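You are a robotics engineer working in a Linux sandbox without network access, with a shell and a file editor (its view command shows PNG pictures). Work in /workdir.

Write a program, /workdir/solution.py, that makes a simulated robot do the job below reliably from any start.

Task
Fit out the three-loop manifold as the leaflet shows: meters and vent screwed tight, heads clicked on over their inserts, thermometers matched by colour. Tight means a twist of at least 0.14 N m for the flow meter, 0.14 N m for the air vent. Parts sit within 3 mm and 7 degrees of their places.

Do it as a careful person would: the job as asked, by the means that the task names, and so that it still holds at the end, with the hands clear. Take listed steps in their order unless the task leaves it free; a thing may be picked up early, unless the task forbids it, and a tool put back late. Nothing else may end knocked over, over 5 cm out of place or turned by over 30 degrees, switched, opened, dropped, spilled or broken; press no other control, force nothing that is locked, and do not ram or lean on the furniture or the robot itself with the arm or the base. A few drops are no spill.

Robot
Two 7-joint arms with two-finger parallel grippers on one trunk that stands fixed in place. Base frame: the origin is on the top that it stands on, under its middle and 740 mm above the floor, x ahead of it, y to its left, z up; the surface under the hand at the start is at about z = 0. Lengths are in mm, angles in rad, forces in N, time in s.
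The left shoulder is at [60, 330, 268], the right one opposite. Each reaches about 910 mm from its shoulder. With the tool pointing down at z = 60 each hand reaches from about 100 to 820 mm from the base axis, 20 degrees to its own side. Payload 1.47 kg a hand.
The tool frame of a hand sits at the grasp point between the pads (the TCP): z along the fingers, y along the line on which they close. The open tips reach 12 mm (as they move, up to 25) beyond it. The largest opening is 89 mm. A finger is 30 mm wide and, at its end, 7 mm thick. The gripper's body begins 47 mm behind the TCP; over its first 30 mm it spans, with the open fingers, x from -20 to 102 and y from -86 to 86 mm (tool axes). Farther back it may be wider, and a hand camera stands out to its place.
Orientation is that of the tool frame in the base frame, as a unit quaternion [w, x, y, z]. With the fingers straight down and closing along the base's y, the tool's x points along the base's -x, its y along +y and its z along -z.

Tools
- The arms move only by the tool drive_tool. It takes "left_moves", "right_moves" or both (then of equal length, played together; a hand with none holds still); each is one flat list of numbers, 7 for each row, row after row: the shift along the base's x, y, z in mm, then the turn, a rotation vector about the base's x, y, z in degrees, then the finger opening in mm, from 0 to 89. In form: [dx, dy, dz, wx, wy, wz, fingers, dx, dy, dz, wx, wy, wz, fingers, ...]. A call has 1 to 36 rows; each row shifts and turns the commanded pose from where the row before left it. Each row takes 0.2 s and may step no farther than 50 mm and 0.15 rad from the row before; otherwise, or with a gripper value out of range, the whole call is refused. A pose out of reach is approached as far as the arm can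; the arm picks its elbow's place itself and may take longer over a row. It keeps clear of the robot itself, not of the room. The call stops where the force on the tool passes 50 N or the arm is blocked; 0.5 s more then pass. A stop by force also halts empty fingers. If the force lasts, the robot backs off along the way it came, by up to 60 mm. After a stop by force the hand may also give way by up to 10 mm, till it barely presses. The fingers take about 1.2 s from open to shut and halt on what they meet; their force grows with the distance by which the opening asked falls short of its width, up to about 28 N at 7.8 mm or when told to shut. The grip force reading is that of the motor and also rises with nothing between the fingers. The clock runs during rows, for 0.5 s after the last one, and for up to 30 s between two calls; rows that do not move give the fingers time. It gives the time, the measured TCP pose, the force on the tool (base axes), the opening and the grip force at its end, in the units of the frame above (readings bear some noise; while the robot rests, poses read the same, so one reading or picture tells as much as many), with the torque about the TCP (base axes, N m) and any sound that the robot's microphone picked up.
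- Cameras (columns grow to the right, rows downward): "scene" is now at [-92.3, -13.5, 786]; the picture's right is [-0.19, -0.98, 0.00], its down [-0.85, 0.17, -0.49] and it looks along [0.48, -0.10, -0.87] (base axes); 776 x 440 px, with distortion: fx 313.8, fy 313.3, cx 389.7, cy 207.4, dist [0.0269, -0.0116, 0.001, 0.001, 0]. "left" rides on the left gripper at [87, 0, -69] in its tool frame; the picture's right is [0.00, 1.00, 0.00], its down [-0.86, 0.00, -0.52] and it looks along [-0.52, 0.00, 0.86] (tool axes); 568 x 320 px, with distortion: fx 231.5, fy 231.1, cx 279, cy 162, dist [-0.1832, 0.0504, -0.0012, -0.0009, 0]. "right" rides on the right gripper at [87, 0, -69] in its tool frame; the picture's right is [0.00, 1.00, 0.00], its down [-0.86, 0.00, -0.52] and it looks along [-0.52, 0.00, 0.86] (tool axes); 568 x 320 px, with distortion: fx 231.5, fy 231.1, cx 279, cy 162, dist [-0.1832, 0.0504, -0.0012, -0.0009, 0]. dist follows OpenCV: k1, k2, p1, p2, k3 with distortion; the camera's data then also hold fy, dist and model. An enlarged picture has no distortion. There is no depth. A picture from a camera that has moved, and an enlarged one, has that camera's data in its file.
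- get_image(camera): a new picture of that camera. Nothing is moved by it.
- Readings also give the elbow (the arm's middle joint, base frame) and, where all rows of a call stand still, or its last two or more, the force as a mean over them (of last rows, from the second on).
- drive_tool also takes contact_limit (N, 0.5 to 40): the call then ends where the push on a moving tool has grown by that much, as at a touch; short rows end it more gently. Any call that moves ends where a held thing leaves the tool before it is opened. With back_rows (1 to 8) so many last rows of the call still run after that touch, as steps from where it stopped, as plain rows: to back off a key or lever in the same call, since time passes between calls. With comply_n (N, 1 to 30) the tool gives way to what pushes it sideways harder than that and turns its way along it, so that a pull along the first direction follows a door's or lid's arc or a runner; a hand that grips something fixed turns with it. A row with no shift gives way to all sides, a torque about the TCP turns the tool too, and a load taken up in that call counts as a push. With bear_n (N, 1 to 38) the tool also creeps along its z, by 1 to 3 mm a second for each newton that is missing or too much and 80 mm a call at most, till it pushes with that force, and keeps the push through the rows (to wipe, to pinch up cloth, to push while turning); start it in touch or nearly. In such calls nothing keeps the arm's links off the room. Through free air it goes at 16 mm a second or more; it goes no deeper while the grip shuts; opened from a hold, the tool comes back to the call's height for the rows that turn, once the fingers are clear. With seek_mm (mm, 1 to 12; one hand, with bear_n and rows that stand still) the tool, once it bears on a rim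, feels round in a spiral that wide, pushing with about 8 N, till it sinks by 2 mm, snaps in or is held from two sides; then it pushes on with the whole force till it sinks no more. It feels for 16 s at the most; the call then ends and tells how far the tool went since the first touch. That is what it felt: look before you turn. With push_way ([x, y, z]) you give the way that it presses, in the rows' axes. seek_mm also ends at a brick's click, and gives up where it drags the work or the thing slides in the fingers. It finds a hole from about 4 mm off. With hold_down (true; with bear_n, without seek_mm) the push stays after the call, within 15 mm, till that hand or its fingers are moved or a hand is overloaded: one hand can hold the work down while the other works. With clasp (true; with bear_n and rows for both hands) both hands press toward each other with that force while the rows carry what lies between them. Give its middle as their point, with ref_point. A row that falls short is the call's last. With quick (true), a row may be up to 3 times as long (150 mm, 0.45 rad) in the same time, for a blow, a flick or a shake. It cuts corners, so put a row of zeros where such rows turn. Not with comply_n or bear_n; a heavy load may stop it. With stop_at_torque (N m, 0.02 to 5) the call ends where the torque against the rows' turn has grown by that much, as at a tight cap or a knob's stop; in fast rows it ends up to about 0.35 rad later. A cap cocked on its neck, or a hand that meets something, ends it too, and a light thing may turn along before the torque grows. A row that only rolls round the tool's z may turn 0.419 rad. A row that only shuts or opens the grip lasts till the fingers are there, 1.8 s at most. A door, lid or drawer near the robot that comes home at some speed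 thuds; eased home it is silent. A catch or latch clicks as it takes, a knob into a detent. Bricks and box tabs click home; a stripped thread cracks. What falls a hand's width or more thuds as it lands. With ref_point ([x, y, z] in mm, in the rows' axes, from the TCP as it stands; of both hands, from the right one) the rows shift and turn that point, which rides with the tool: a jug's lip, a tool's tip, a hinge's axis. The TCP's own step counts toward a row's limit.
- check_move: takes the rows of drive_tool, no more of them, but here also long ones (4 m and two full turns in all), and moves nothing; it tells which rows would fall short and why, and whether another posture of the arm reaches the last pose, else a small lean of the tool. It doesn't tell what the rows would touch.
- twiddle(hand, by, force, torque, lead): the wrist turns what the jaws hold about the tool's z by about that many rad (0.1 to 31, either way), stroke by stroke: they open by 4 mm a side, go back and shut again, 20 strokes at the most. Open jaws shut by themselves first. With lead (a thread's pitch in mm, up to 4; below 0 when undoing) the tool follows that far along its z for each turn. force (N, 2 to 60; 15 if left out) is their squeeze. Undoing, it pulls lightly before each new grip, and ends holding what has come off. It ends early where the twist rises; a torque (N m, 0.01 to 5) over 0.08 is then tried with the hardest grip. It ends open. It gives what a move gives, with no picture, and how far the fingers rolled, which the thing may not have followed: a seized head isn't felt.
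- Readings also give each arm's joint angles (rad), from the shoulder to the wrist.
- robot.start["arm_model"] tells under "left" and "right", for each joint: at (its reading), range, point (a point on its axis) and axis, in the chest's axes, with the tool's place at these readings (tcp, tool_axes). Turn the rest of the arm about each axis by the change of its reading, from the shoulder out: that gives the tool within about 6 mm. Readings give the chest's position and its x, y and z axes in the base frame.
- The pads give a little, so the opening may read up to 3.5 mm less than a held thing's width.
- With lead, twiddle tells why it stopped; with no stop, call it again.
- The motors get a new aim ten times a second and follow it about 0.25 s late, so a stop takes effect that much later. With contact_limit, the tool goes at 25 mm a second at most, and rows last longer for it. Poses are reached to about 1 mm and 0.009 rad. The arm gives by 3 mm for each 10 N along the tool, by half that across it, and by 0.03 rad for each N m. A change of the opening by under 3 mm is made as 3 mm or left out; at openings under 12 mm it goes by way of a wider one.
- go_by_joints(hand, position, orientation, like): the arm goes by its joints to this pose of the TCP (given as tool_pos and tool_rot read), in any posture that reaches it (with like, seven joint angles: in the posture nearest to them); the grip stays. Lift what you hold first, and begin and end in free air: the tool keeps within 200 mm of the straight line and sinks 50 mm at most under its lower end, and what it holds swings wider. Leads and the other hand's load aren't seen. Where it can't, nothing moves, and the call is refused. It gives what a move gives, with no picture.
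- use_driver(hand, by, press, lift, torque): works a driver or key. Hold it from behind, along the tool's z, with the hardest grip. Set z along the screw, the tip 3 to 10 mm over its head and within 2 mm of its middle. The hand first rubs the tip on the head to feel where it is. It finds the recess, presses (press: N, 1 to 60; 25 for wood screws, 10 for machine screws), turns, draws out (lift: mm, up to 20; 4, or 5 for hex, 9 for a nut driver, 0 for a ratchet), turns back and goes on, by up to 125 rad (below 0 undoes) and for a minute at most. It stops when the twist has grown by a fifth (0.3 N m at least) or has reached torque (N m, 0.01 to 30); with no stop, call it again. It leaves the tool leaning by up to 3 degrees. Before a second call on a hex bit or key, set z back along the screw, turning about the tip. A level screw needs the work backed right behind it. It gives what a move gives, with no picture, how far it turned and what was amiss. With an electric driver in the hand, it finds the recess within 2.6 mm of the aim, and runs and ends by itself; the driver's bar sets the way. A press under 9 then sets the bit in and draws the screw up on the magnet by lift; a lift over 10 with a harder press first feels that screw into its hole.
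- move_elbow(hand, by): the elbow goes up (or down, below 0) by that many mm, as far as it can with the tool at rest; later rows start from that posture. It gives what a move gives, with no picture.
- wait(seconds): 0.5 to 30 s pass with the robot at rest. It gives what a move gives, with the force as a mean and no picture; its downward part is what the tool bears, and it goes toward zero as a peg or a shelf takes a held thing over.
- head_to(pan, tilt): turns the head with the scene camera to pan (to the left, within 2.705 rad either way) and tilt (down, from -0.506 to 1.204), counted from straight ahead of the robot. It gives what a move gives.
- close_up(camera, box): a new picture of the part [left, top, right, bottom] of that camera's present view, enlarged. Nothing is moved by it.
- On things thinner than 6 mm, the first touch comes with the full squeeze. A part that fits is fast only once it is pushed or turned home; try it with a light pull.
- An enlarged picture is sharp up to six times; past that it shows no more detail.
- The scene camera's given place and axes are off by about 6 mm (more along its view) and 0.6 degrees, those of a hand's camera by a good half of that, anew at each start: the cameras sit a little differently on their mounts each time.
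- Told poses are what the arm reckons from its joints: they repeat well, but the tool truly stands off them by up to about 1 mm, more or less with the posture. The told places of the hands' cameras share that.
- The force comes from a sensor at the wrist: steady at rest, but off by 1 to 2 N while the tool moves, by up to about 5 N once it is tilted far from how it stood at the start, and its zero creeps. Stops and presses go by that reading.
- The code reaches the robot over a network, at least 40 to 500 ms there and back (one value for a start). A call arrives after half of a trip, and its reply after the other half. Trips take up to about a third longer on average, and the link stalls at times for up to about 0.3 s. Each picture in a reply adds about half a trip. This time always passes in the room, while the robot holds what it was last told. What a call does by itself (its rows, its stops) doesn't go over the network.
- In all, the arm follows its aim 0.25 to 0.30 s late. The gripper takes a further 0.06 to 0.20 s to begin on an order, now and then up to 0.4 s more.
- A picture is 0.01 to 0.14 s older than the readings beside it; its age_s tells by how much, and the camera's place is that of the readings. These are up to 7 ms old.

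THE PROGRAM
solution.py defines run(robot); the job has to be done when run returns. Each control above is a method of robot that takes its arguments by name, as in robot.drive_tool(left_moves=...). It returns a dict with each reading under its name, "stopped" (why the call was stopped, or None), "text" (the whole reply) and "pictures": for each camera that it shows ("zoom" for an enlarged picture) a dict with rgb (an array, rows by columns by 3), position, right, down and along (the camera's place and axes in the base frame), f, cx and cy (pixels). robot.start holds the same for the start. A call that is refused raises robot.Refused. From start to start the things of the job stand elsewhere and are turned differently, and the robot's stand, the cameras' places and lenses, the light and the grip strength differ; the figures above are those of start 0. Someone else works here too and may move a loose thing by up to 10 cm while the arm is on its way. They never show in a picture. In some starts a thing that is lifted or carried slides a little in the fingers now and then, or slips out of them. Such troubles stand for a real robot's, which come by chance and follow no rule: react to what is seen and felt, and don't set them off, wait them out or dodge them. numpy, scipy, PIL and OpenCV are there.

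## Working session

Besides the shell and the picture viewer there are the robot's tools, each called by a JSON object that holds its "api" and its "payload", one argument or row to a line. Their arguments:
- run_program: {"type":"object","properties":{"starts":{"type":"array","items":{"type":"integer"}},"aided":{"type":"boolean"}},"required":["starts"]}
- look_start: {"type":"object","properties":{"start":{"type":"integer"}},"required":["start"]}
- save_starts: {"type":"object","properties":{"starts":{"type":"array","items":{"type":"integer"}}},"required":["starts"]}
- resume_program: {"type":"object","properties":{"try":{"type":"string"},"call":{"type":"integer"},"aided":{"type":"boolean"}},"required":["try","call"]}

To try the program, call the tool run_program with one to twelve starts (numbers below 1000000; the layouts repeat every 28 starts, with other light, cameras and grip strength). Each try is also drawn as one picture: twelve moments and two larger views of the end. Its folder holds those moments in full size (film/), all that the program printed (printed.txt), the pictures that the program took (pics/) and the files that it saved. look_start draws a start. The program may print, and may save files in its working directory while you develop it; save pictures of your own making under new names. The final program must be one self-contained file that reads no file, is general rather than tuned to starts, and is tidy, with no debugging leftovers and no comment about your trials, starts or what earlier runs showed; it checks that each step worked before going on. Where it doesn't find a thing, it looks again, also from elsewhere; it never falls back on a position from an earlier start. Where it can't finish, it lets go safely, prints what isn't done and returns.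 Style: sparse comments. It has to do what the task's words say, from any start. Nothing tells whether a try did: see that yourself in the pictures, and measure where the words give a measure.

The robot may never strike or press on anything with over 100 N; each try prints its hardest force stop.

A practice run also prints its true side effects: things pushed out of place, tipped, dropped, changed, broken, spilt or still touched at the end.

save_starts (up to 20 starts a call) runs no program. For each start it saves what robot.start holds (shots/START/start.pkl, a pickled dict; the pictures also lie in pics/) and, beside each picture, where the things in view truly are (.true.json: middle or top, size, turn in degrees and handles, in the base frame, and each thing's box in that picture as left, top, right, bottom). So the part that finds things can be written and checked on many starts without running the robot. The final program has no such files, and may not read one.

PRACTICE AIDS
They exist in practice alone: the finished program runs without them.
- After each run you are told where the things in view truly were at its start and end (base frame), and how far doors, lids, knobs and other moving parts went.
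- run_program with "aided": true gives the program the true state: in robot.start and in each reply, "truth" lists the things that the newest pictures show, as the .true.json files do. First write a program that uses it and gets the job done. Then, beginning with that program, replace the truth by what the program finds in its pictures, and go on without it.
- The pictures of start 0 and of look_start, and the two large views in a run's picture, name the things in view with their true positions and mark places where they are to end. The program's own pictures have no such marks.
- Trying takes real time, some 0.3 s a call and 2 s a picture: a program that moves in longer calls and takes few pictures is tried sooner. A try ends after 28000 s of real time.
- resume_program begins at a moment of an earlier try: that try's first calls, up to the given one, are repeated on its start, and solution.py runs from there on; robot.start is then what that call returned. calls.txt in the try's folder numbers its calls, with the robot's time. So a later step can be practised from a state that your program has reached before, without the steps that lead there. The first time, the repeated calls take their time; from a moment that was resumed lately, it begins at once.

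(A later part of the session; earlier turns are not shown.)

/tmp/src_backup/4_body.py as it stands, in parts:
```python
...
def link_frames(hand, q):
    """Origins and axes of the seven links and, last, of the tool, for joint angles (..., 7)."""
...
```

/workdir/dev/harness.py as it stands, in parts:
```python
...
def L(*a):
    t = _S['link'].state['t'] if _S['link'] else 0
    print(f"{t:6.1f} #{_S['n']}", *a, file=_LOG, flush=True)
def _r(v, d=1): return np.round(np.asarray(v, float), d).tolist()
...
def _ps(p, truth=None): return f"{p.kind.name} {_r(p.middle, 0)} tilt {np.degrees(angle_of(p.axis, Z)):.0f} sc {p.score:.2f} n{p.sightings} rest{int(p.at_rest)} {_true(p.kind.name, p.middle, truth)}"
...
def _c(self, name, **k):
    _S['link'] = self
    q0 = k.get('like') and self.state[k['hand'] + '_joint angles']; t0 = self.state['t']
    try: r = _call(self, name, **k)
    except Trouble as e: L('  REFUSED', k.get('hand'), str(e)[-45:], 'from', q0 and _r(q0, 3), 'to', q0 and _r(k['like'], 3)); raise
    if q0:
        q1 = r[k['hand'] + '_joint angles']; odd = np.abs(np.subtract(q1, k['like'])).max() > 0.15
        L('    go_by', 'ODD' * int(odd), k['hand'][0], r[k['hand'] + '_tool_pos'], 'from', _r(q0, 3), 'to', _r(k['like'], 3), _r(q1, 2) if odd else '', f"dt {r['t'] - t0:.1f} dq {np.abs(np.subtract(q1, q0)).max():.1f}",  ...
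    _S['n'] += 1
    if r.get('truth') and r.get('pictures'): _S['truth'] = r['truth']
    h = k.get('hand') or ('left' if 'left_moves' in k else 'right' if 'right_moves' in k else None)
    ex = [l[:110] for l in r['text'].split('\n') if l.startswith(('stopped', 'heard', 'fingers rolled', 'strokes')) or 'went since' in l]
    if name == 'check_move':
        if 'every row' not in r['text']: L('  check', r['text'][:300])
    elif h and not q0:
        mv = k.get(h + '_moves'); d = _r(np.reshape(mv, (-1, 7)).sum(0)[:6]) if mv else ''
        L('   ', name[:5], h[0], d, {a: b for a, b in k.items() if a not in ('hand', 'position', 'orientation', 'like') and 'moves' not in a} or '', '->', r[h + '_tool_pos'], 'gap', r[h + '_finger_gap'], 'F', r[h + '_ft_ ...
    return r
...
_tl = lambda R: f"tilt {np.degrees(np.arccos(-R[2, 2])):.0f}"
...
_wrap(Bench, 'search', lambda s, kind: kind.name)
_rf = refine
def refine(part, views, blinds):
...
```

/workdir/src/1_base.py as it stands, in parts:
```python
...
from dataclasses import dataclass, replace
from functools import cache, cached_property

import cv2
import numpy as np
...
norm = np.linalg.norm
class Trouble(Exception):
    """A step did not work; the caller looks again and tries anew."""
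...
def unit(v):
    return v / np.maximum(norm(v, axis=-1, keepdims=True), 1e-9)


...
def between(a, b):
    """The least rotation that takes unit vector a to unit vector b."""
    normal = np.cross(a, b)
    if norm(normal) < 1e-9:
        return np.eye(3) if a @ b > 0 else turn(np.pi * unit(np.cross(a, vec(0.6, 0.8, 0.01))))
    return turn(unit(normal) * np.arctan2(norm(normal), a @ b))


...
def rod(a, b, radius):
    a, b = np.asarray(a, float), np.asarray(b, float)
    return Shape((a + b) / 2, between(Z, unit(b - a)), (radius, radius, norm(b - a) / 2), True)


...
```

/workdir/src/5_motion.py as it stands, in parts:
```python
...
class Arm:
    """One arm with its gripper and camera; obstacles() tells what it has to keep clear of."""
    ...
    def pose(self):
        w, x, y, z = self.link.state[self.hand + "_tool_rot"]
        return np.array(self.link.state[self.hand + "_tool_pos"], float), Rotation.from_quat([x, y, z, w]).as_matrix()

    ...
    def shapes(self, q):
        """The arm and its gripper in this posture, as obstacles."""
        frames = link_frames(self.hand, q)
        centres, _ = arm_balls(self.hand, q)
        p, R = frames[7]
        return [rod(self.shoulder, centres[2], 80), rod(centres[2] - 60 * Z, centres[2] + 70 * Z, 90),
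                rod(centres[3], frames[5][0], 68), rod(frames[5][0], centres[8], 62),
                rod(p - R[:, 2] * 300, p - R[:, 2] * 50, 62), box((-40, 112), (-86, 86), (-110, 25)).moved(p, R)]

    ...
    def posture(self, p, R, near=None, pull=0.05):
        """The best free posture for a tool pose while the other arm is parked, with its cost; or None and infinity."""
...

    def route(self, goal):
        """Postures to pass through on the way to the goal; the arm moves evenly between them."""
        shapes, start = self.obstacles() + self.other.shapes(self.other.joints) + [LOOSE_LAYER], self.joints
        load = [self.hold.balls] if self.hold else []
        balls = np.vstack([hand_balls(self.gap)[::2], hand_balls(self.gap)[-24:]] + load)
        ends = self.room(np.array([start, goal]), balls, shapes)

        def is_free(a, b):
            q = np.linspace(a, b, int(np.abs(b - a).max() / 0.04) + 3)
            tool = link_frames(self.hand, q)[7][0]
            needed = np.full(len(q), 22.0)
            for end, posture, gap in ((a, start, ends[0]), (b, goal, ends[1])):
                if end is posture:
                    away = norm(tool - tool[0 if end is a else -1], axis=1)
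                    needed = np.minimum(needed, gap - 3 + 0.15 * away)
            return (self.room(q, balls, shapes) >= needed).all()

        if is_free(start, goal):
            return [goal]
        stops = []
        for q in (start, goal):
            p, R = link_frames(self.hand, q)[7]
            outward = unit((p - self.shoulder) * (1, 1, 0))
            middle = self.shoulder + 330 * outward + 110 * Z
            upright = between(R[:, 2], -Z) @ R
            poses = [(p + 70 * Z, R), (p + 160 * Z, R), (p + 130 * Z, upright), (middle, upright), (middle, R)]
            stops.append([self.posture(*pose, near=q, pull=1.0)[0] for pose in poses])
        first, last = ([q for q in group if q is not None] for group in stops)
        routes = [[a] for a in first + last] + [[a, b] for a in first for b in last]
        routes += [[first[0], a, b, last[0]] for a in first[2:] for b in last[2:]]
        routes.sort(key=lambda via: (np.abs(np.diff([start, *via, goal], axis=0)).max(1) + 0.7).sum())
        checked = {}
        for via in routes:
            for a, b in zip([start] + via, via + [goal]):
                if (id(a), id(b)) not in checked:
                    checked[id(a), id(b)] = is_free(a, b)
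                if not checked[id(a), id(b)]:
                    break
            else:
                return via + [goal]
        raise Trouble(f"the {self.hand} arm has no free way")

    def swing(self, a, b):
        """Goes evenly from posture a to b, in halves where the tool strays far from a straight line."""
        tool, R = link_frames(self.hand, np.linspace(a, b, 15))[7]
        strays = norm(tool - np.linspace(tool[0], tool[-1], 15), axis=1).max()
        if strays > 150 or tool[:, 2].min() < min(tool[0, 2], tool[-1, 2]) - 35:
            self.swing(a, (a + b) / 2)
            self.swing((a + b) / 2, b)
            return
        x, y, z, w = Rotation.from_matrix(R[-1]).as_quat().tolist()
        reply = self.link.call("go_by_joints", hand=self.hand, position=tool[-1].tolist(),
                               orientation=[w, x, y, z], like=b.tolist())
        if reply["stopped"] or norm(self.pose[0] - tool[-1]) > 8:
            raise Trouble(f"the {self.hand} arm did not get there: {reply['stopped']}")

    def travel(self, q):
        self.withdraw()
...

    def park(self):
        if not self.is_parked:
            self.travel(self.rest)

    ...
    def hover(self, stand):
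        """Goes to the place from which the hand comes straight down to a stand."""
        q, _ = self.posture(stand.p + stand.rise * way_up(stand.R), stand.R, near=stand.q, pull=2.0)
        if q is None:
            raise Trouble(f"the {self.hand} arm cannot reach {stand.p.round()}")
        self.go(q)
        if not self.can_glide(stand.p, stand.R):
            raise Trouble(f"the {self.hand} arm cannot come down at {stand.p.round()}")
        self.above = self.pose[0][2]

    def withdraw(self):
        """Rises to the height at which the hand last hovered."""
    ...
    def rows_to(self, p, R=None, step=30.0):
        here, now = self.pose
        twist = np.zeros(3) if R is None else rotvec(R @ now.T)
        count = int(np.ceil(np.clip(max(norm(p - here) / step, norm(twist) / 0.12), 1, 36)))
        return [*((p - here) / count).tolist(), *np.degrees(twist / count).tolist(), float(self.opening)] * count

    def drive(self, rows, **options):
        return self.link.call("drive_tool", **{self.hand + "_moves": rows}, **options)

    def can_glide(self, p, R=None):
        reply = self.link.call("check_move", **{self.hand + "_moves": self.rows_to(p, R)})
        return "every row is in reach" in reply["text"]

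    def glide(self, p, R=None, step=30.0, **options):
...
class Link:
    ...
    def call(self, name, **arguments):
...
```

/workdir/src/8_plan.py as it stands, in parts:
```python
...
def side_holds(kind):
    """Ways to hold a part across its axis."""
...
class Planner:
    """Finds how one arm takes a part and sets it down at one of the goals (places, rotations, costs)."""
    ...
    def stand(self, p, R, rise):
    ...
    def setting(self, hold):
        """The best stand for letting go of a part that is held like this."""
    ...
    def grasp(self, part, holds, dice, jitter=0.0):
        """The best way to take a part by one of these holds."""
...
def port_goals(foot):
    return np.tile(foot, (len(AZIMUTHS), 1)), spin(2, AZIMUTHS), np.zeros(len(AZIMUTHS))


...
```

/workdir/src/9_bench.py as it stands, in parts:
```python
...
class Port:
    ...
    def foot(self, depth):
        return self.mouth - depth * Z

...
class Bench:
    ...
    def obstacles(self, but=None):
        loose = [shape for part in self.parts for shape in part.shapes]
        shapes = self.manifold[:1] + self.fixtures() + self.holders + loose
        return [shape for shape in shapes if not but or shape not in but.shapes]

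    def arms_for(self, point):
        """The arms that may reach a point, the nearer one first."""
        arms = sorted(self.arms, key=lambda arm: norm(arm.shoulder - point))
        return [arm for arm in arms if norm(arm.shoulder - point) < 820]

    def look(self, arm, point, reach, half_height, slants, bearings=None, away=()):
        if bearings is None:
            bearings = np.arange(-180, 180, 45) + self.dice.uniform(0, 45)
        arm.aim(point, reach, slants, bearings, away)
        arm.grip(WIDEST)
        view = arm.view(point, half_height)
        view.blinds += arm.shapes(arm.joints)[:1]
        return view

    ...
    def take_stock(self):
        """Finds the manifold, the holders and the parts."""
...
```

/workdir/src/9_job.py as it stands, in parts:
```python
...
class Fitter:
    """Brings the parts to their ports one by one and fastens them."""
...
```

```bash
cd /workdir && python3 - <<'E'
def sub(f,a,b,n=1):
    s=open(f).read(); assert s.count(a)>=1,(f,a); open(f,'w').write(s.replace(a,b,n))
f='src/5_motion.py'
s=open(f).read()
a=s.index('        if is_free(start, goal):'); b=s.index('    def park(self):')
s=s[:a]+'''        if is_free(start, goal):
            yield [goal]
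        stops = []
        for q in (start, goal):
            p, R = link_frames(self.hand, q)[7]
            outward = unit((p - self.shoulder) * (1, 1, 0))
            middle = self.shoulder + 330 * outward + 110 * Z
            upright = between(R[:, 2], -Z) @ R
            poses = [(p + 70 * Z, R), (p + 160 * Z, R), (p + 130 * Z, upright), (middle, upright), (middle, R)]
            stops.append([self.posture(*pose, near=q, pull=1.0)[0] for pose in poses])
        first, last = ([q for q in group if q is not None] for group in stops)
        routes = [[a] for a in first + last] + [[a, b] for a in first for b in last]
        routes += [[a, b, c, d] for a in first[:1] for b in first[2:] for c in last[2:] for d in last[:1]]
        routes.sort(key=lambda via: (np.abs(np.diff([start, *via, goal], axis=0)).max(1) + 0.7).sum())
        checked = {}
        for via in routes:
            for a, b in zip([start] + via, via + [goal]):
                if (id(a), id(b)) not in checked:
                    checked[id(a), id(b)] = is_free(a, b)
                if not checked[id(a), id(b)]:
                    break
            else:
                yield via + [goal]

    def rows_along(self, a, b, most=None):
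        """Rows that lead the tool the way it takes when the joints move evenly from posture a to b."""
        p, R = link_frames(self.hand, np.linspace(a, b, 400))[7]
        turns = Rotation.from_matrix(R)
        steps = np.maximum(norm(np.diff(p, axis=0), axis=1) / 42, (turns[1:] * turns[:-1].inv()).magnitude() / 0.125)
        way = np.concatenate([[0], np.cumsum(steps + 1e-9)])
        count = min(int(way[-1]) + 1, most or 999)
        marks = np.interp(np.linspace(0, way[-1], count + 1), way, np.arange(len(way))).round().astype(int)
        twists = (turns[marks[1:]] * turns[marks[:-1]].inv()).as_rotvec(degrees=True)
        return np.hstack([np.diff(p[marks], axis=0), twists, np.full((count, 1), self.opening)]).ravel().tolist()

    def travel(self, goal):
        """Goes to a posture by a route that is free and that the arm can follow."""
        self.withdraw()
        for route in islice(self.routes(goal), 4):
            legs = zip([self.joints] + route, route)
            if self.can_drive([value for a, b in legs for value in self.rows_along(a, b, 36 // len(route))]):
                break
        else:
            raise Trouble(f"the {self.hand} arm has no free way")
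        for a, b in zip([self.joints] + route, route):
            rows = self.rows_along(a, b)
            for k in range(0, len(rows), 36 * 7):
                stopped = self.drive(rows[k:k + 36 * 7])["stopped"]
                if stopped:
                    raise Trouble(f"the {self.hand} arm did not get there: {stopped}")
        if norm(self.pose[0] - link_frames(self.hand, goal)[7][0]) > 8:
            raise Trouble(f"the {self.hand} arm fell short")

'''+s[b:]
s=s.replace('''    def route(self, goal):
        """Postures to pass through on the way to the goal; the arm moves evenly between them."""''','''    def routes(self, goal):
        """Gives free ways to a posture, the shortest first, as the postures to pass through."""''')
s=s.replace('''    def can_glide(self, p, R=None):
        reply = self.link.call("check_move", **{self.hand + "_moves": self.rows_to(p, R)})
        return "every row is in reach" in reply["text"]
''','''    def can_drive(self, rows):
        with suppress(Trouble):
            return "every row is in reach" in self.link.call("check_move", **{self.hand + "_moves": rows})["text"]
        return False
''')
s=s.replace("if not self.can_glide(stand.p, stand.R):","if not self.can_drive(self.rows_to(stand.p, stand.R)):")
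s=s.replace("rod(self.shoulder, centres[2], 80), rod(centres[2] - 60 * Z, centres[2] + 70 * Z, 90)","rod(self.shoulder, centres[2], 100), rod(centres[2] - 60 * Z, centres[2] + 70 * Z, 100)")
open(f,'w').write(s)
sub('src/1_base.py','from functools import cache, cached_property\n','from functools import cache, cached_property\nfrom itertools import islice\n')
sub('src/9_bench.py',"view.blinds += arm.shapes(arm.joints)[:1]","view.blinds.append(rod(arm.shoulder, link_frames(arm.hand, arm.joints)[3][0], 70))")
f='dev/harness.py'
sub(f,"_rf = refine","""_tr = Arm.travel
def _t(self, goal):
    t0 = _S['link'].state['t'] if _S['link'] else 0; _S['quiet'] = True
    try: _tr(self, goal)
    except Trouble as e: L('!! travel', self.hand, e, 'from', _r(self.joints, 3), 'to', _r(goal, 3), _r(link_frames(self.hand, goal)[7][0], 0)); raise
    finally: _S['quiet'] = False
    d = np.abs(self.joints - goal).max()
    L('    TRAVEL', 'ODD' * int(d > .4), self.hand[0], _r(self.pose[0], 0), f"dev {d:.2f} dt {_S['link'].state['t'] - t0:.1f}", *((_r(goal, 2), _r(self.joints, 2)) if d > .2 else ()))
Arm.travel = _t
_rf = refine""")
sub(f,"    elif h and not q0:\n","    elif h and not q0 and (ex or not _S.get('quiet')):\n")
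E
cat > /tmp/exp.py <<'E'
def _fo2(self):
    self.bench.take_stock()
    b = self.bench
    for port in b.ports[:1] + b.ports[3:7] + b.ports[9:]:
        for part in [p for p in b.parts if p.kind is port.kind and p.score > .45][:1]:
            goals = port_goals(port.foot(port.kind.entry))
            for arm in b.arms_for(part.middle):
                g = Planner(arm, b.obstacles(but=part), goals).grasp(part, side_holds(part.kind), b.dice)
                if g.arm:
                    L('PLAN', _ps(part), arm.hand, round(g.cost, 1), _tl(g.stand.R), _r(g.setting.p), _tl(g.setting.R))
                    for st in (g.stand, g.setting):
                        try: arm.hover(st); arm.above = None
                        except Trouble as e: L('!!', e)
            b.parts.remove(part)
Fitter.fit_out = _fo2
E
python3 dev/build.py 9 dev/harness.py /tmp/exp.py
```

```text
(no output)
```

{"api": "run_program", "payload": {
  "starts": [5,22],
  "aided": true
}}

```text
start 5: the program ran to its end; ended at 316 s after 179 calls; force stops 0; side effects: none; picture: runs/022_start5/film.png
truly, at the start (base frame, mm): valve insert middle [173.0, 73.0, 15.0], turned 113.0 degrees; valve insert middle [265.0, 62.0, 15.0], turned -110.0 degrees; valve insert middle [324.0, 31.0, 15.0], turned 74.0 degrees; blue thermometer middle [102.0, 31.0, 18.0], turned -9.0 degrees; red thermometer middle [238.0, 231.0, 18.0], turned -20.0 degrees; actuator head middle [297.0, -755.0, 20.0], turned 68.0 degrees; flow meter middle [71.0, -507.0, 14.0], turned 173.0 degrees; actuator head middle [213.0, -730.0, 20.0], turned 142.0 degrees; flow meter middle [197.0, -441.0, 14.0], turned -96.0 degrees; actuator head middle [111.0, -652.0, 20.0], turned -3.0 degrees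; flow meter middle [270.0, -628.0, 14.0], turned -86.0 degrees; air vent middle [316.0, -689.0, 16.0], turned 38.0 degrees; manifold leaflet middle [498.0, -109.0, 133.0], turned -81.0 degrees; staple carton middle [520.0, 250.0, 35.0], turned -78.0 degrees; meter holder middle [270.0, -491.0, 12.0], turned -97.0 degrees; valve holder middle [240.0, 150.0, 12.0], turned -90.0 degrees
truly, at the end (base frame, mm): valve insert middle [173.0, 73.0, 15.0], turned 113.0 degrees; valve insert middle [265.0, 62.0, 15.0], turned -110.0 degrees; valve insert middle [324.0, 31.0, 15.0], turned 74.0 degrees; blue thermometer middle [102.0, 31.0, 18.0], turned -9.0 degrees; red thermometer middle [238.0, 231.0, 18.0], turned -20.0 degrees; actuator head middle [297.0, -755.0, 20.0], turned 68.0 degrees; flow meter middle [71.0, -507.0, 14.0], turned 173.0 degrees; actuator head middle [213.0, -730.0, 20.0], turned 142.0 degrees; flow meter middle [197.0, -441.0, 14.0], turned -96.0 degrees; actuator head middle [111.0, -652.0, 20.0], turned -3.0 degrees; flow meter middle [270.0, -628.0, 14.0], turned -86.0 degrees; air vent middle [316.0, -689.0, 16.0], turned 38.0 degrees
Not done: flow meter, flow meter, flow meter, air vent, valve insert, valve insert, valve insert, actuator head, actuator head, actuator head, red thermometer, blue thermometer
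sim 316 real 264 cpu 21

start 22: the program ran to its end; ended at 265 s after 157 calls; force stops 0; side effects: none; picture: runs/022_start22/film.png
truly, at the start (base frame, mm): valve insert middle [368.0, 478.0, 27.0], turned -83.0 degrees; valve insert middle [316.0, 395.0, 15.0], turned 151.0 degrees; red thermometer middle [390.0, 547.0, 22.0], turned -83.0 degrees; actuator head middle [401.0, -277.0, 20.0], turned -78.0 degrees; flow meter middle [234.0, -94.0, 14.0], turned 93.0 degrees; actuator head middle [300.0, -270.0, 20.0], turned -18.0 degrees; flow meter middle [254.0, -190.0, 45.0], turned -91.0 degrees; actuator head middle [188.0, -300.0, 20.0], turned -52.0 degrees; flow meter middle [309.0, -116.0, 14.0], turned -27.0 degrees; air vent middle [360.0, -100.0, 16.0], turned 172.0 degrees; manifold leaflet middle [564.0, 134.0, 133.0], turned -81.0 degrees; valve holder middle [364.0, 514.0, 12.0], turned -83.0 degrees; staple carton middle [570.0, 600.0, 35.0], turned -78.0 degrees; meter holder middle [286.0, -190.0, 12.0], turned -91.0 degrees
truly, at the end (base frame, mm): valve insert middle [368.0, 478.0, 27.0], turned -83.0 degrees; valve insert middle [316.0, 395.0, 15.0], turned 151.0 degrees; blue thermometer middle [191.0, 610.0, 18.0], turned 54.0 degrees; red thermometer middle [390.0, 547.0, 22.0], turned -83.0 degrees; actuator head middle [401.0, -277.0, 20.0], turned -78.0 degrees; flow meter middle [234.0, -94.0, 14.0], turned 93.0 degrees; actuator head middle [300.0, -270.0, 20.0], turned -18.0 degrees; flow meter middle [254.0, -190.0, 45.0], turned -91.0 degrees; actuator head middle [188.0, -300.0, 20.0], turned -52.0 degrees; flow meter middle [309.0, -116.0, 14.0], turned -27.0 degrees; air vent middle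 [360.0, -100.0, 16.0], turned 172.0 degrees
Not done: flow meter, flow meter, flow meter, air vent, valve insert, valve insert, valve insert, actuator head, actuator head, actuator head, red thermometer, blue thermometer
sim 265 real 204 cpu 19
```

```bash
cd /workdir && for s in 5 22; do echo == $s; grep "TRAVEL\|!!\|check\|PLAN\|REFUSED" runs/022_start$s/log.txt | cut -c1-260 | sed 's/  */ /g' | awk '/TRAVEL/ && !/ODD/ {printf "%s ", $9; next} {print "\n" $0}' | grep -v '^$' | head -60; done
```

```text
== 5
 9.7 #3 TRAVEL ODD l [40.0, 730.0, 358.0] dev 0.79 dt 9.7 [-1.46, -0.26, -0.14, 1.94, -0.04, 1.46, -0.02] [-0.67, -0.39, -0.76, 1.93, -0.27, 1.5, 0.19]
0.27 
 15.6 #8 check left hand would fall short: row 36 (row 36: the arm would meet the other arm; short by 12.0 mm and 0.035 rad; no clear posture reaches the last pose from here)
 15.6 #9 check left hand would fall short: row 20 (row 20: the arm would meet the other arm; short by 13.0 mm and 0.035 rad; no clear posture reaches the last pose from here)
 15.6 #10 check left hand would fall short: row 20 (row 20: the arm would meet the other arm; short by 12.0 mm and 0.035 rad; no clear posture reaches the last pose from here)
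 15.6 #11 check left hand would fall short: row 20 (row 20: the arm would meet the other arm; short by 12.0 mm and 0.035 rad; no clear posture reaches the last pose from here)
 15.6 #11 !! travel left the left arm has no free way from [-0.667, -0.389, -0.766, 1.93, -0.265, 1.501, 0.194] to [1.014, 0.447, 0.335, 1.336, -0.007, 1.465, -2.123] [206.0, -226.0, 272.0]
 15.6 #12 check left hand would fall short: row 36 (row 36: the arm would meet the other arm; short by 12.0 mm and 0.035 rad; no clear posture reaches the last pose from here)
 15.6 #13 check left hand would fall short: row 20 (row 20: the arm would meet the other arm; short by 13.0 mm and 0.035 rad; no clear posture reaches the last pose from here)
 15.6 #14 check left hand would fall short: row 20 (row 20: the arm would meet the other arm; short by 12.0 mm and 0.035 rad; no clear posture reaches the last pose from here)
 15.6 #15 check left hand would fall short: row 20 (row 20: the arm would meet the other arm; short by 12.0 mm and 0.035 rad; no clear posture reaches the last pose from here)
 15.6 #15 !! travel left the left arm has no free way from [-0.667, -0.389, -0.766, 1.93, -0.265, 1.501, 0.194] to [1.014, 0.447, 0.335, 1.336, -0.007, 1.465, -2.123] [206.0, -226.0, 272.0]
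0.16 
 33.9 #21 check left hand would fall short: row 13 (row 13: the arm would meet the other arm; short by 24.0 mm and 0.0 rad; no clear posture reaches the last pose from here; it does with the tool turned by [-0.227, 0.122, 0.0] rad about the base axes)
 33.9 #22 check left hand would fall short: row 16, 17 (row 16: the arm would meet the other arm; short by 17.0 mm and 0.052 rad; no clear posture reaches the last pose from here; it does with the tool turned by [-0.227, 0.122, 0.0] rad about the base axes)
 33.9 #23 check left hand would fall short: row 15 (row 15: the arm would meet the other arm; short by 23.0 mm and 0.0 rad; no clear posture reaches the last pose from here; it does with the tool turned by [-0.227, 0.122, 0.0] rad about the base axes)
 33.9 #24 check left hand would fall short: row 19 (row 19: the arm would meet the other arm; short by 35.0 mm and 0.0 rad; no clear posture reaches the last pose from here; it does with the tool turned by [-0.227, 0.122, 0.0] rad about the base axes)
 33.9 #24 !! travel left the left arm has no free way from [0.702, 0.703, 0.532, 1.068, 0.185, 1.609, -1.868] to [1.085, 0.371, 0.179, 1.658, 0.059, 1.008, -0.832] [234.0, -243.0, 207.0]
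 33.9 #25 check left hand would fall short: row 13 (row 13: the arm would meet the other arm; short by 24.0 mm and 0.0 rad; no clear posture reaches the last pose from here; it does with the tool turned by [-0.227, 0.122, 0.0] rad about the base axes)
 33.9 #26 check left hand would fall short: row 16, 17 (row 16: the arm would meet the other arm; short by 17.0 mm and 0.052 rad; no clear posture reaches the last pose from here; it does with the tool turned by [-0.227, 0.122, 0.0] rad about the base axes)
 33.9 #27 check left hand would fall short: row 15 (row 15: the arm would meet the other arm; short by 23.0 mm and 0.0 rad; no clear posture reaches the last pose from here; it does with the tool turned by [-0.227, 0.122, 0.0] rad about the base axes)
 33.9 #28 check left hand would fall short: row 19 (row 19: the arm would meet the other arm; short by 35.0 mm and 0.0 rad; no clear posture reaches the last pose from here; it does with the tool turned by [-0.227, 0.122, 0.0] rad about the base axes)
 33.9 #28 !! travel left the left arm has no free way from [0.702, 0.703, 0.532, 1.068, 0.185, 1.609, -1.868] to [1.085, 0.371, 0.179, 1.658, 0.059, 1.008, -0.832] [234.0, -243.0, 207.0]
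0.08 
 42.1 #32 check left hand would fall short: row 2, 3, 4, 5, 6, 7, 8, 9, 10 (row 2: the arm would meet the other arm; short by 2.0 mm and 0.052 rad; no clear posture reaches the last pose from here; it does with the tool turned by [-0.454, -0.175, -0.192] ra
 42.1 #33 check left hand would fall short: row 2, 3, 4, 5, 6, 7, 8, 9, 10, 11, 12 (row 2: the arm would meet the other arm; short by 26.0 mm and 0.0 rad; no clear posture reaches the last pose from here; it does with the tool turned by [-0.454, -0.175, -0.
 42.1 #34 check left hand would fall short: row 16, 17, 18 (row 16: the arm would meet the other arm; short by 6.0 mm and 0.017 rad; no clear posture reaches the last pose from here; it does with the tool turned by [-0.454, -0.175, -0.192] rad about the bas
 42.1 #35 check left hand would fall short: row 1, 2, 3, 4, 5, 6, 7, 8, 9, 10 (row 1: the arm would meet the other arm; short by 15.0 mm and 0.0 rad; no clear posture reaches the last pose from here; it does with the tool turned by [-0.454, -0.175, -0.192] 
 42.1 #35 !! travel left the left arm has no free way from [1.045, 0.351, 0.237, 1.702, -0.031, 0.944, -0.333] to [1.361, 0.168, 0.078, 2.038, -0.707, 0.731, 1.443] [203.0, -218.0, 201.0]
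 42.1 #36 check left hand would fall short: row 2, 3, 4, 5, 6, 7, 8, 9, 10 (row 2: the arm would meet the other arm; short by 2.0 mm and 0.052 rad; no clear posture reaches the last pose from here; it does with the tool turned by [-0.454, -0.175, -0.192] ra
 42.1 #37 check left hand would fall short: row 2, 3, 4, 5, 6, 7, 8, 9, 10, 11, 12 (row 2: the arm would meet the other arm; short by 26.0 mm and 0.0 rad; no clear posture reaches the last pose from here; it does with the tool turned by [-0.454, -0.175, -0.
 42.1 #38 check left hand would fall short: row 16, 17, 18 (row 16: the arm would meet the other arm; short by 6.0 mm and 0.017 rad; no clear posture reaches the last pose from here; it does with the tool turned by [-0.454, -0.175, -0.192] rad about the bas
 42.1 #39 check left hand would fall short: row 1, 2, 3, 4, 5, 6, 7, 8, 9, 10 (row 1: the arm would meet the other arm; short by 15.0 mm and 0.0 rad; no clear posture reaches the last pose from here; it does with the tool turned by [-0.454, -0.175, -0.192] 
 42.1 #39 !! travel left the left arm has no free way from [1.045, 0.351, 0.237, 1.702, -0.031, 0.944, -0.333] to [1.361, 0.168, 0.078, 2.038, -0.707, 0.731, 1.443] [203.0, -218.0, 201.0]
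0.04 
 49.1 #43 check left hand would fall short: row 1, 2, 3, 4, 5, 6, 7, 8, 9, 10, 11, 12, 13, 14, 15 (row 1: the arm would meet the other arm; short by 3.0 mm and 0.035 rad; another posture of the arm reaches the last pose)
 49.1 #44 check left hand would fall short: row 1, 2, 3, 4, 5, 6, 7, 8, 9, 10, 11, 12, 13, 14, 15 (row 1: the arm would meet the other arm; short by 7.0 mm and 0.052 rad; another posture of the arm reaches the last pose)
 49.1 #45 check left hand would fall short: row 1, 2, 3, 4, 5, 6, 7, 8, 9, 10, 11, 12, 13, 14, 15, 16 (row 1: the arm would meet the other arm; short by 9.0 mm and 0.052 rad; another posture of the arm reaches the last pose)
0.15 0.02 0.05 0.35 0.24 0.02 0.23 
 92.4 #71 TRAVEL ODD l [417.0, 219.0, 310.0] dev 0.46 dt 2.9 [0.46, -0.7, 0.0, 2.57, -0.44, 0.88, 0.9] [0.92, -0.74, -0.34, 2.54, -0.74, 1.05, 1.14]
0.02 
 102.0 #77 TRAVEL ODD l [40.0, 729.0, 358.0] dev 1.78 dt 6.0 [-1.46, -0.26, -0.14, 1.94, -0.04, 1.46, -0.02] [0.32, -1.24, -0.88, 1.82, -0.99, 2.11, 0.85]
0.05 0.18 0.05 0.17 0.13 0.28 0.35 0.22 
 139.5 #102 PLAN flow meter [269.0, -627.0, 14.0] tilt 90 sc 0.79 n3 rest1 err [-0.6, 0.6, 0.0] Ttilt 90 right 3.0 tilt 45 [294.9, -162.6, 120.4] tilt 45
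 154.4 #104 TRAVEL ODD r [268.0, -627.0, 114.0] dev 0.47 dt 14.9 [-1.66, 0.34, 0.07, 2.4, -2.03, -0.88, 0.53] [-1.22, 0.36, -0.4, 2.42, -1.92, -1.01, 0.44]
 163.6 #108 TRAVEL ODD r [295.0, -162.0, 190.0] dev 0.60 dt 9.2 [0.89, 0.08, -0.11, 2.12, -0.18, 1.71, -0.22] [0.3, 0.09, 0.49, 2.12, -0.21, 1.72, -0.18]
 163.6 #109 PLAN air vent [316.0, -688.0, 16.0] tilt 90 sc 0.53 n3 rest1 err [-0.5, 1.0, 0.1] Ttilt 90 right 3.5 tilt 28 [286.7, -393.4, 107.9] tilt 62
 171.0 #112 TRAVEL ODD r [325.0, -682.0, 114.0] dev 0.87 dt 7.4 [-1.2, 0.16, 0.07, 2.23, 0.58, 0.96, -2.19] [-0.36, 0.23, -0.8, 2.21, 0.75, 1.06, -2.31]
 177.2 #115 TRAVEL ODD r [287.0, -392.0, 179.0] dev 0.60 dt 6.2 [-0.75, -0.06, -0.15, 2.49, 0.58, 1.66, 0.42] [-0.16, -0.09, -0.74, 2.5, 0.55, 1.63, 0.46]
 177.2 #116 PLAN valve insert [173.0, 72.0, 15.0] tilt 0 sc 0.59 n3 rest1 err [-0.1, -0.6, -0.1] Ttilt 0 left 1.0 tilt 0 [202.8, -244.9, 109.9] tilt 0
 181.7 #118 TRAVEL ODD r [39.0, -730.0, 358.0] dev 0.90 dt 4.5 [-1.46, -0.26, -0.14, 1.94, -0.04, 1.46, -0.02] [-0.56, -0.43, -0.84, 1.92, -0.32, 1.52, 0.24]
 188.3 #120 TRAVEL ODD l [173.0, 64.0, 110.0] dev 0.92 dt 6.6 [1.11, -0.44, 0.06, 2.83, 0.04, 0.74, -0.32] [1.96, -0.63, -0.85, 2.8, -0.62, 0.88, 0.18]
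 188.3 #122 check left hand would fall short: row 13 (row 13: the arm would meet the other arm; short by 27.0 mm and 0.122 rad; no clear posture reaches the last pose from here; it does with the tool turned by [-0.192, 0.192, 0.0] rad about the base axes)
 188.3 #123 check left hand would fall short: row 14, 15 (row 14: the arm would meet the other arm; short by 6.0 mm and 0.017 rad; no clear posture reaches the last pose from here; it does with the tool turned by [-0.192, 0.192, 0.0] rad about the base axes)
 188.3 #124 check left hand would fall short: row 15, 16 (row 15: the arm would meet the other arm; short by 11.0 mm and 0.035 rad; no clear posture reaches the last pose from here; it does with the tool turned by [-0.192, 0.192, 0.0] rad about the base axes
 188.3 #125 check left hand would fall short: row 15, 16 (row 15: the arm would meet the other arm; short by 17.0 mm and 0.07 rad; no clear posture reaches the last pose from here; it does with the tool turned by [-0.192, 0.192, 0.0] rad about the base axes)
 188.3 #125 !! travel left the left arm has no free way from [1.963, -0.627, -0.853, 2.803, -0.618, 0.88, 0.18] to [1.29, 0.451, 0.046, 1.578, -0.023, 1.112, 1.342] [203.0, -245.0, 180.0]
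 188.3 #125 !! the left arm has no free way
 188.3 #125 PLAN valve insert [173.0, 72.0, 15.0] tilt 0 sc 0.59 n3 rest1 err [-0.1, -0.6, -0.1] Ttilt 0 right 1.0 tilt 15 [189.8, -247.2, 111.7] tilt 15
 198.8 #128 TRAVEL ODD l [39.0, 729.0, 358.0] dev 1.63 dt 10.5 [-1.46, -0.26, -0.14, 1.94, -0.04, 1.46, -0.02] [0.17, -1.08, -0.94, 1.85, -0.88, 1.94, 0.75]
== 22
0.32 
 13.5 #6 TRAVEL ODD r [40.0, -730.0, 358.0] dev 0.84 dt 10.1 [-1.46, -0.26, -0.14, 1.94, -0.04, 1.46, -0.02] [-0.61, -0.41, -0.8, 1.93, -0.29, 1.51, 0.22]
0.23 
 30.4 #14 TRAVEL ODD l [282.0, 107.0, 207.0] dev 0.42 dt 3.4 [0.44, -0.63, 0.26, 2.67, 0.33, 1.01, -1.07] [0.02, -0.75, 0.61, 2.65, 0.6, 1.14, -1.31]
 34.2 #17 TRAVEL ODD l [243.0, 112.0, 200.0] dev 0.54 dt 3.8 [0.44, -1.16, 0.81, 2.93, 0.36, 0.89, 0.8] [0.09, -1.61, 1.06, 2.87, 0.9, 1.23, 0.36]
 37.6 #20 TRAVEL ODD l [287.0, 147.0, 272.0] dev 0.47 dt 3.4 [-0.22, -0.84, 0.74, 2.4, 0.37, 1.46, 1.68] [-0.69, -1.27, 0.88, 2.35, 0.7, 1.75, 1.28]
0.32 
 40.2 #25 check left hand would fall short: row 9, 10 (row 9: the arm would meet the robot's body; short by 4.0 mm and 0.017 rad; no clear posture reaches the last pose from here; it does with the tool turned by [0.017, 0.454, 0.279] rad about the base axes
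 40.2 #26 check left hand would fall short: row 10 (row 10: the arm would meet the robot's body; short by 24.0 mm and 0.105 rad; no clear posture reaches the last pose from here; it does with the tool turned by [0.017, 0.454, 0.279] rad about the base axes)
 40.2 #27 check left hand would fall short: row 12 (row 12: the arm would meet the robot's body; short by 14.0 mm and 0.0 rad; no clear posture reaches the last pose from here; it does with the tool turned by [0.017, 0.454, 0.279] rad about the base axes)
 40.2 #28 check left hand would fall short: row 14 (row 14: the arm would meet the robot's body; short by 24.0 mm and 0.105 rad; no clear posture reaches the last pose from here; it does with the tool turned by [0.017, 0.454, 0.279] rad about the base axes)
 40.2 #28 !! travel left the left arm has no free way from [-0.585, -1.239, 0.529, 2.73, 0.353, 1.072, 0.291] to [-0.014, -1.46, 0.423, 2.677, -0.131, 1.902, 1.511] [151.0, 344.0, 311.0]
0.02 0.26 0.14 0.22 0.29 
 62.0 #46 TRAVEL ODD l [40.0, 730.0, 358.0] dev 1.08 dt 2.5 [-1.46, -0.26, -0.14, 1.94, -0.04, 1.46, -0.02] [-0.38, -0.54, -0.93, 1.92, -0.42, 1.57, 0.34]
 69.0 #48 TRAVEL ODD r [265.0, 148.0, 271.0] dev 0.41 dt 7.0 [1.3, 0.5, 0.06, 1.26, -0.38, 1.8, 2.43] [1.02, 0.55, 0.48, 1.23, -0.55, 1.87, 2.53]
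 72.4 #51 TRAVEL ODD r [289.0, 116.0, 206.0] dev 0.72 dt 3.4 [1.19, 0.05, -0.05, 2.08, -0.14, 0.91, 0.9] [0.48, 0.06, 0.67, 2.08, -0.2, 0.92, 0.94]
 76.2 #54 TRAVEL ODD r [293.0, 77.0, 201.0] dev 0.45 dt 3.8 [0.89, -0.13, 0.01, 2.38, 0.73, 0.71, -1.51] [0.44, -0.14, 0.45, 2.38, 0.81, 0.75, -1.57]
0.06 0.13 0.24 0.19 
 92.1 #70 TRAVEL ODD r [422.0, -514.0, 311.0] dev 0.47 dt 2.0 [-0.55, -0.16, -0.19, 2.03, 0.49, 1.47, -1.99] [-0.08, -0.19, -0.62, 2.03, 0.41, 1.44, -1.92]
 92.1 #71 PLAN air vent [361.0, -99.0, 16.0] tilt 90 sc 0.61 n1 rest1 err [0.6, 1.2, -0.0] Ttilt 90 right 3.7 tilt 40 [356.7, -34.3, 137.7] tilt 53
0.21 0.09 
 109.0 #77 PLAN air vent [361.0, -99.0, 16.0] tilt 90 sc 0.61 n1 rest1 err [0.6, 1.2, -0.0] Ttilt 90 left 3.6 tilt 32 [357.3, -34.7, 121.6] tilt 62
 117.1 #79 TRAVEL ODD r [38.0, -730.0, 358.0] dev 0.60 dt 8.1 [-1.46, -0.26, -0.14, 1.94, -0.04, 1.46, -0.02] [-0.86, -0.33, -0.63, 1.93, -0.2, 1.48, 0.13]
0.10 
 134.2 #86 TRAVEL ODD l [356.0, -35.0, 190.0] dev 0.48 dt 5.3 [0.7, 1.18, 0.16, 0.52, 0.23, 2.49, 0.42] [0.83, 1.18, -0.32, 0.52, 0.53, 2.53, 0.27]
 134.2 #87 PLAN valve insert [153.0, 486.0, 15.0] tilt 0 sc 0.49 n2 rest1 err [-162.7, 90.5, -0.1] Ttilt 0 left 1.1 tilt 28 [247.6, 169.1, 110.2] tilt 28
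 142.0 #90 TRAVEL ODD l [156.0, 488.0, 114.0] dev 0.87 dt 7.8 [-0.8, -0.39, -0.15, 2.76, -0.12, 1.26, -0.05] [0.07, -0.7, -1.02, 2.72, -0.52, 1.42, 0.37]
 144.9 #93 TRAVEL ODD l [248.0, 168.0, 180.0] dev 0.43 dt 2.9 [0.57, -0.31, 0.01, 2.48, 0.15, 1.44, 0.25] [1.0, -0.33, -0.4, 2.48, 0.05, 1.43, 0.36]
 144.9 #94 PLAN valve insert [368.0, 477.0, 27.0] tilt 0 sc 0.61 n4 rest1 err [0.3, -1.2, 0.1] Ttilt 0 left 1.7 tilt 0 [244.3, 105.0, 113.9] tilt 0
 149.5 #97 TRAVEL ODD l [368.0, 477.0, 110.0] dev 0.98 dt 4.6 [-0.61, -0.24, 0.17, 2.66, 0.06, 0.72, 0.39] [0.34, -0.34, -0.81, 2.66, -0.35, 0.75, 0.71]
0.12 
 153.7 #102 PLAN valve insert [316.0, 394.0, 15.0] tilt 0 sc 0.63 n3 rest1 err [0.3, -1.0, -0.1] Ttilt 0 left 0.6 tilt 0 [244.4, 40.0, 109.9] tilt 0
 158.8 #105 TRAVEL ODD l [317.0, 393.0, 110.0] dev 0.49 dt 5.1 [-0.23, -0.55, -0.02, 2.91, -0.02, 0.78, 0.97] [0.22, -0.6, -0.52, 2.89, -0.38, 0.83, 1.24]
0.04 
 163.0 #110 PLAN valve insert [316.0, 394.0, 15.0] tilt 0 sc 0.63 n3 rest1 err [0.3, -1.0, -0.1] Ttilt 0 right 0.6 tilt 15 [241.5, 37.0, 109.4] tilt 15
 169.1 #112 TRAVEL ODD l [40.0, 731.0, 357.0] dev 1.28 dt 6.1 [-1.46, -0.26, -0.14, 1.94, -0.04, 1.46, -0.02] [-0.18, -0.69, -1.0, 1.9, -0.56, 1.64, 0.47]
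 179.0 #115 TRAVEL ODD r [315.0, 390.0, 114.0] dev 0.58 dt 9.9 [1.22, 1.03, 0.04, 0.88, -0.05, 0.97, 0.05] [0.97, 1.11, 0.61, 0.85, -0.62, 1.05, 0.26]
 184.5 #119 TRAVEL ODD r [241.0, 37.0, 180.0] dev 0.63 dt 5.5 [1.1, -0.29, 0.04, 2.57, -0.14, 0.62, 0.46] [0.48, -0.37, 0.66, 2.57, 0.23, 0.64, 0.18]
 184.5 #120 PLAN actuator head [300.0, -269.0, 20.0] tilt 90 sc 0.71 n3 rest1 err [0.5, 0.6, 0.1] Ttilt 90 right 1.5 tilt 28 [260.5, 44.3, 107.8] tilt 62
0.21 0.13 
 196.4 #127 PLAN actuator head [300.0, -269.0, 20.0] tilt 90 sc 0.71 n3 rest1 err [0.5, 0.6, 0.1] Ttilt 90 left 2.7 tilt 32 [249.4, 21.3, 109.3] tilt 62
 207.9 #131 TRAVEL ODD r [41.0, -729.0, 358.0] dev 0.45 dt 11.5 [-1.46, -0.26, -0.14, 1.94, -0.04, 1.46, -0.02] [-1.01, -0.3, -0.5, 1.93, -0.15, 1.48, 0.09]
0.28 
 226.7 #139 TRAVEL ODD l [248.0, 22.0, 180.0] dev 0.41 dt 6.4 [1.12, 0.59, 0.03, 1.55, -0.18, 2.07, -0.15] [1.44, 0.62, -0.38, 1.56, -0.06, 2.05, -0.31]
 226.7 #140 PLAN red thermometer [389.0, 546.0, 22.0] tilt 0 sc 0.82 n3 rest1 err [-0.7, -1.0, -0.1] Ttilt 0 left 1.0 tilt 0 [336.2, 242.0, 129.6] tilt 0
 233.3 #143 TRAVEL ODD l [389.0, 545.0, 109.0] dev 1.24 dt 6.6 [-0.36, -0.06, -0.22, 2.48, -0.02, 0.72, -2.36] [0.88, -0.48, -1.45, 2.45, -0.64, 0.86, -1.9]
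 236.8 #146 TRAVEL ODD l [337.0, 243.0, 200.0] dev 0.48 dt 3.5 [0.4, -0.61, -0.08, 2.67, -0.05, 1.09, -1.48] [0.88, -0.7, -0.52, 2.65, -0.36, 1.15, -1.21]
 236.8 #147 PLAN blue thermometer [191.0, 609.0, 18.0] tilt 1 sc 0.86 n3 rest1 T? left 1.0 tilt 14 [247.5, 243.9, 102.1] tilt 15
0.26 
 257.1 #154 TRAVEL ODD l [248.0, 244.0, 174.0] dev 0.71 dt 10.4 [0.39, -0.77, -0.14, 2.82, 0.1, 1.27, -2.36] [1.09, -1.06, -0.78, 2.8, -0.42, 1.38, -1.84]
 264.8 #157 TRAVEL ODD l [40.0, 729.0, 358.0] dev 1.08 dt 7.7 [-1.46, -0.26, -0.14, 1.94, -0.04, 1.46, -0.02] [-0.37, -0.53, -0.94, 1.92, -0.42, 1.57, 0.34]
```

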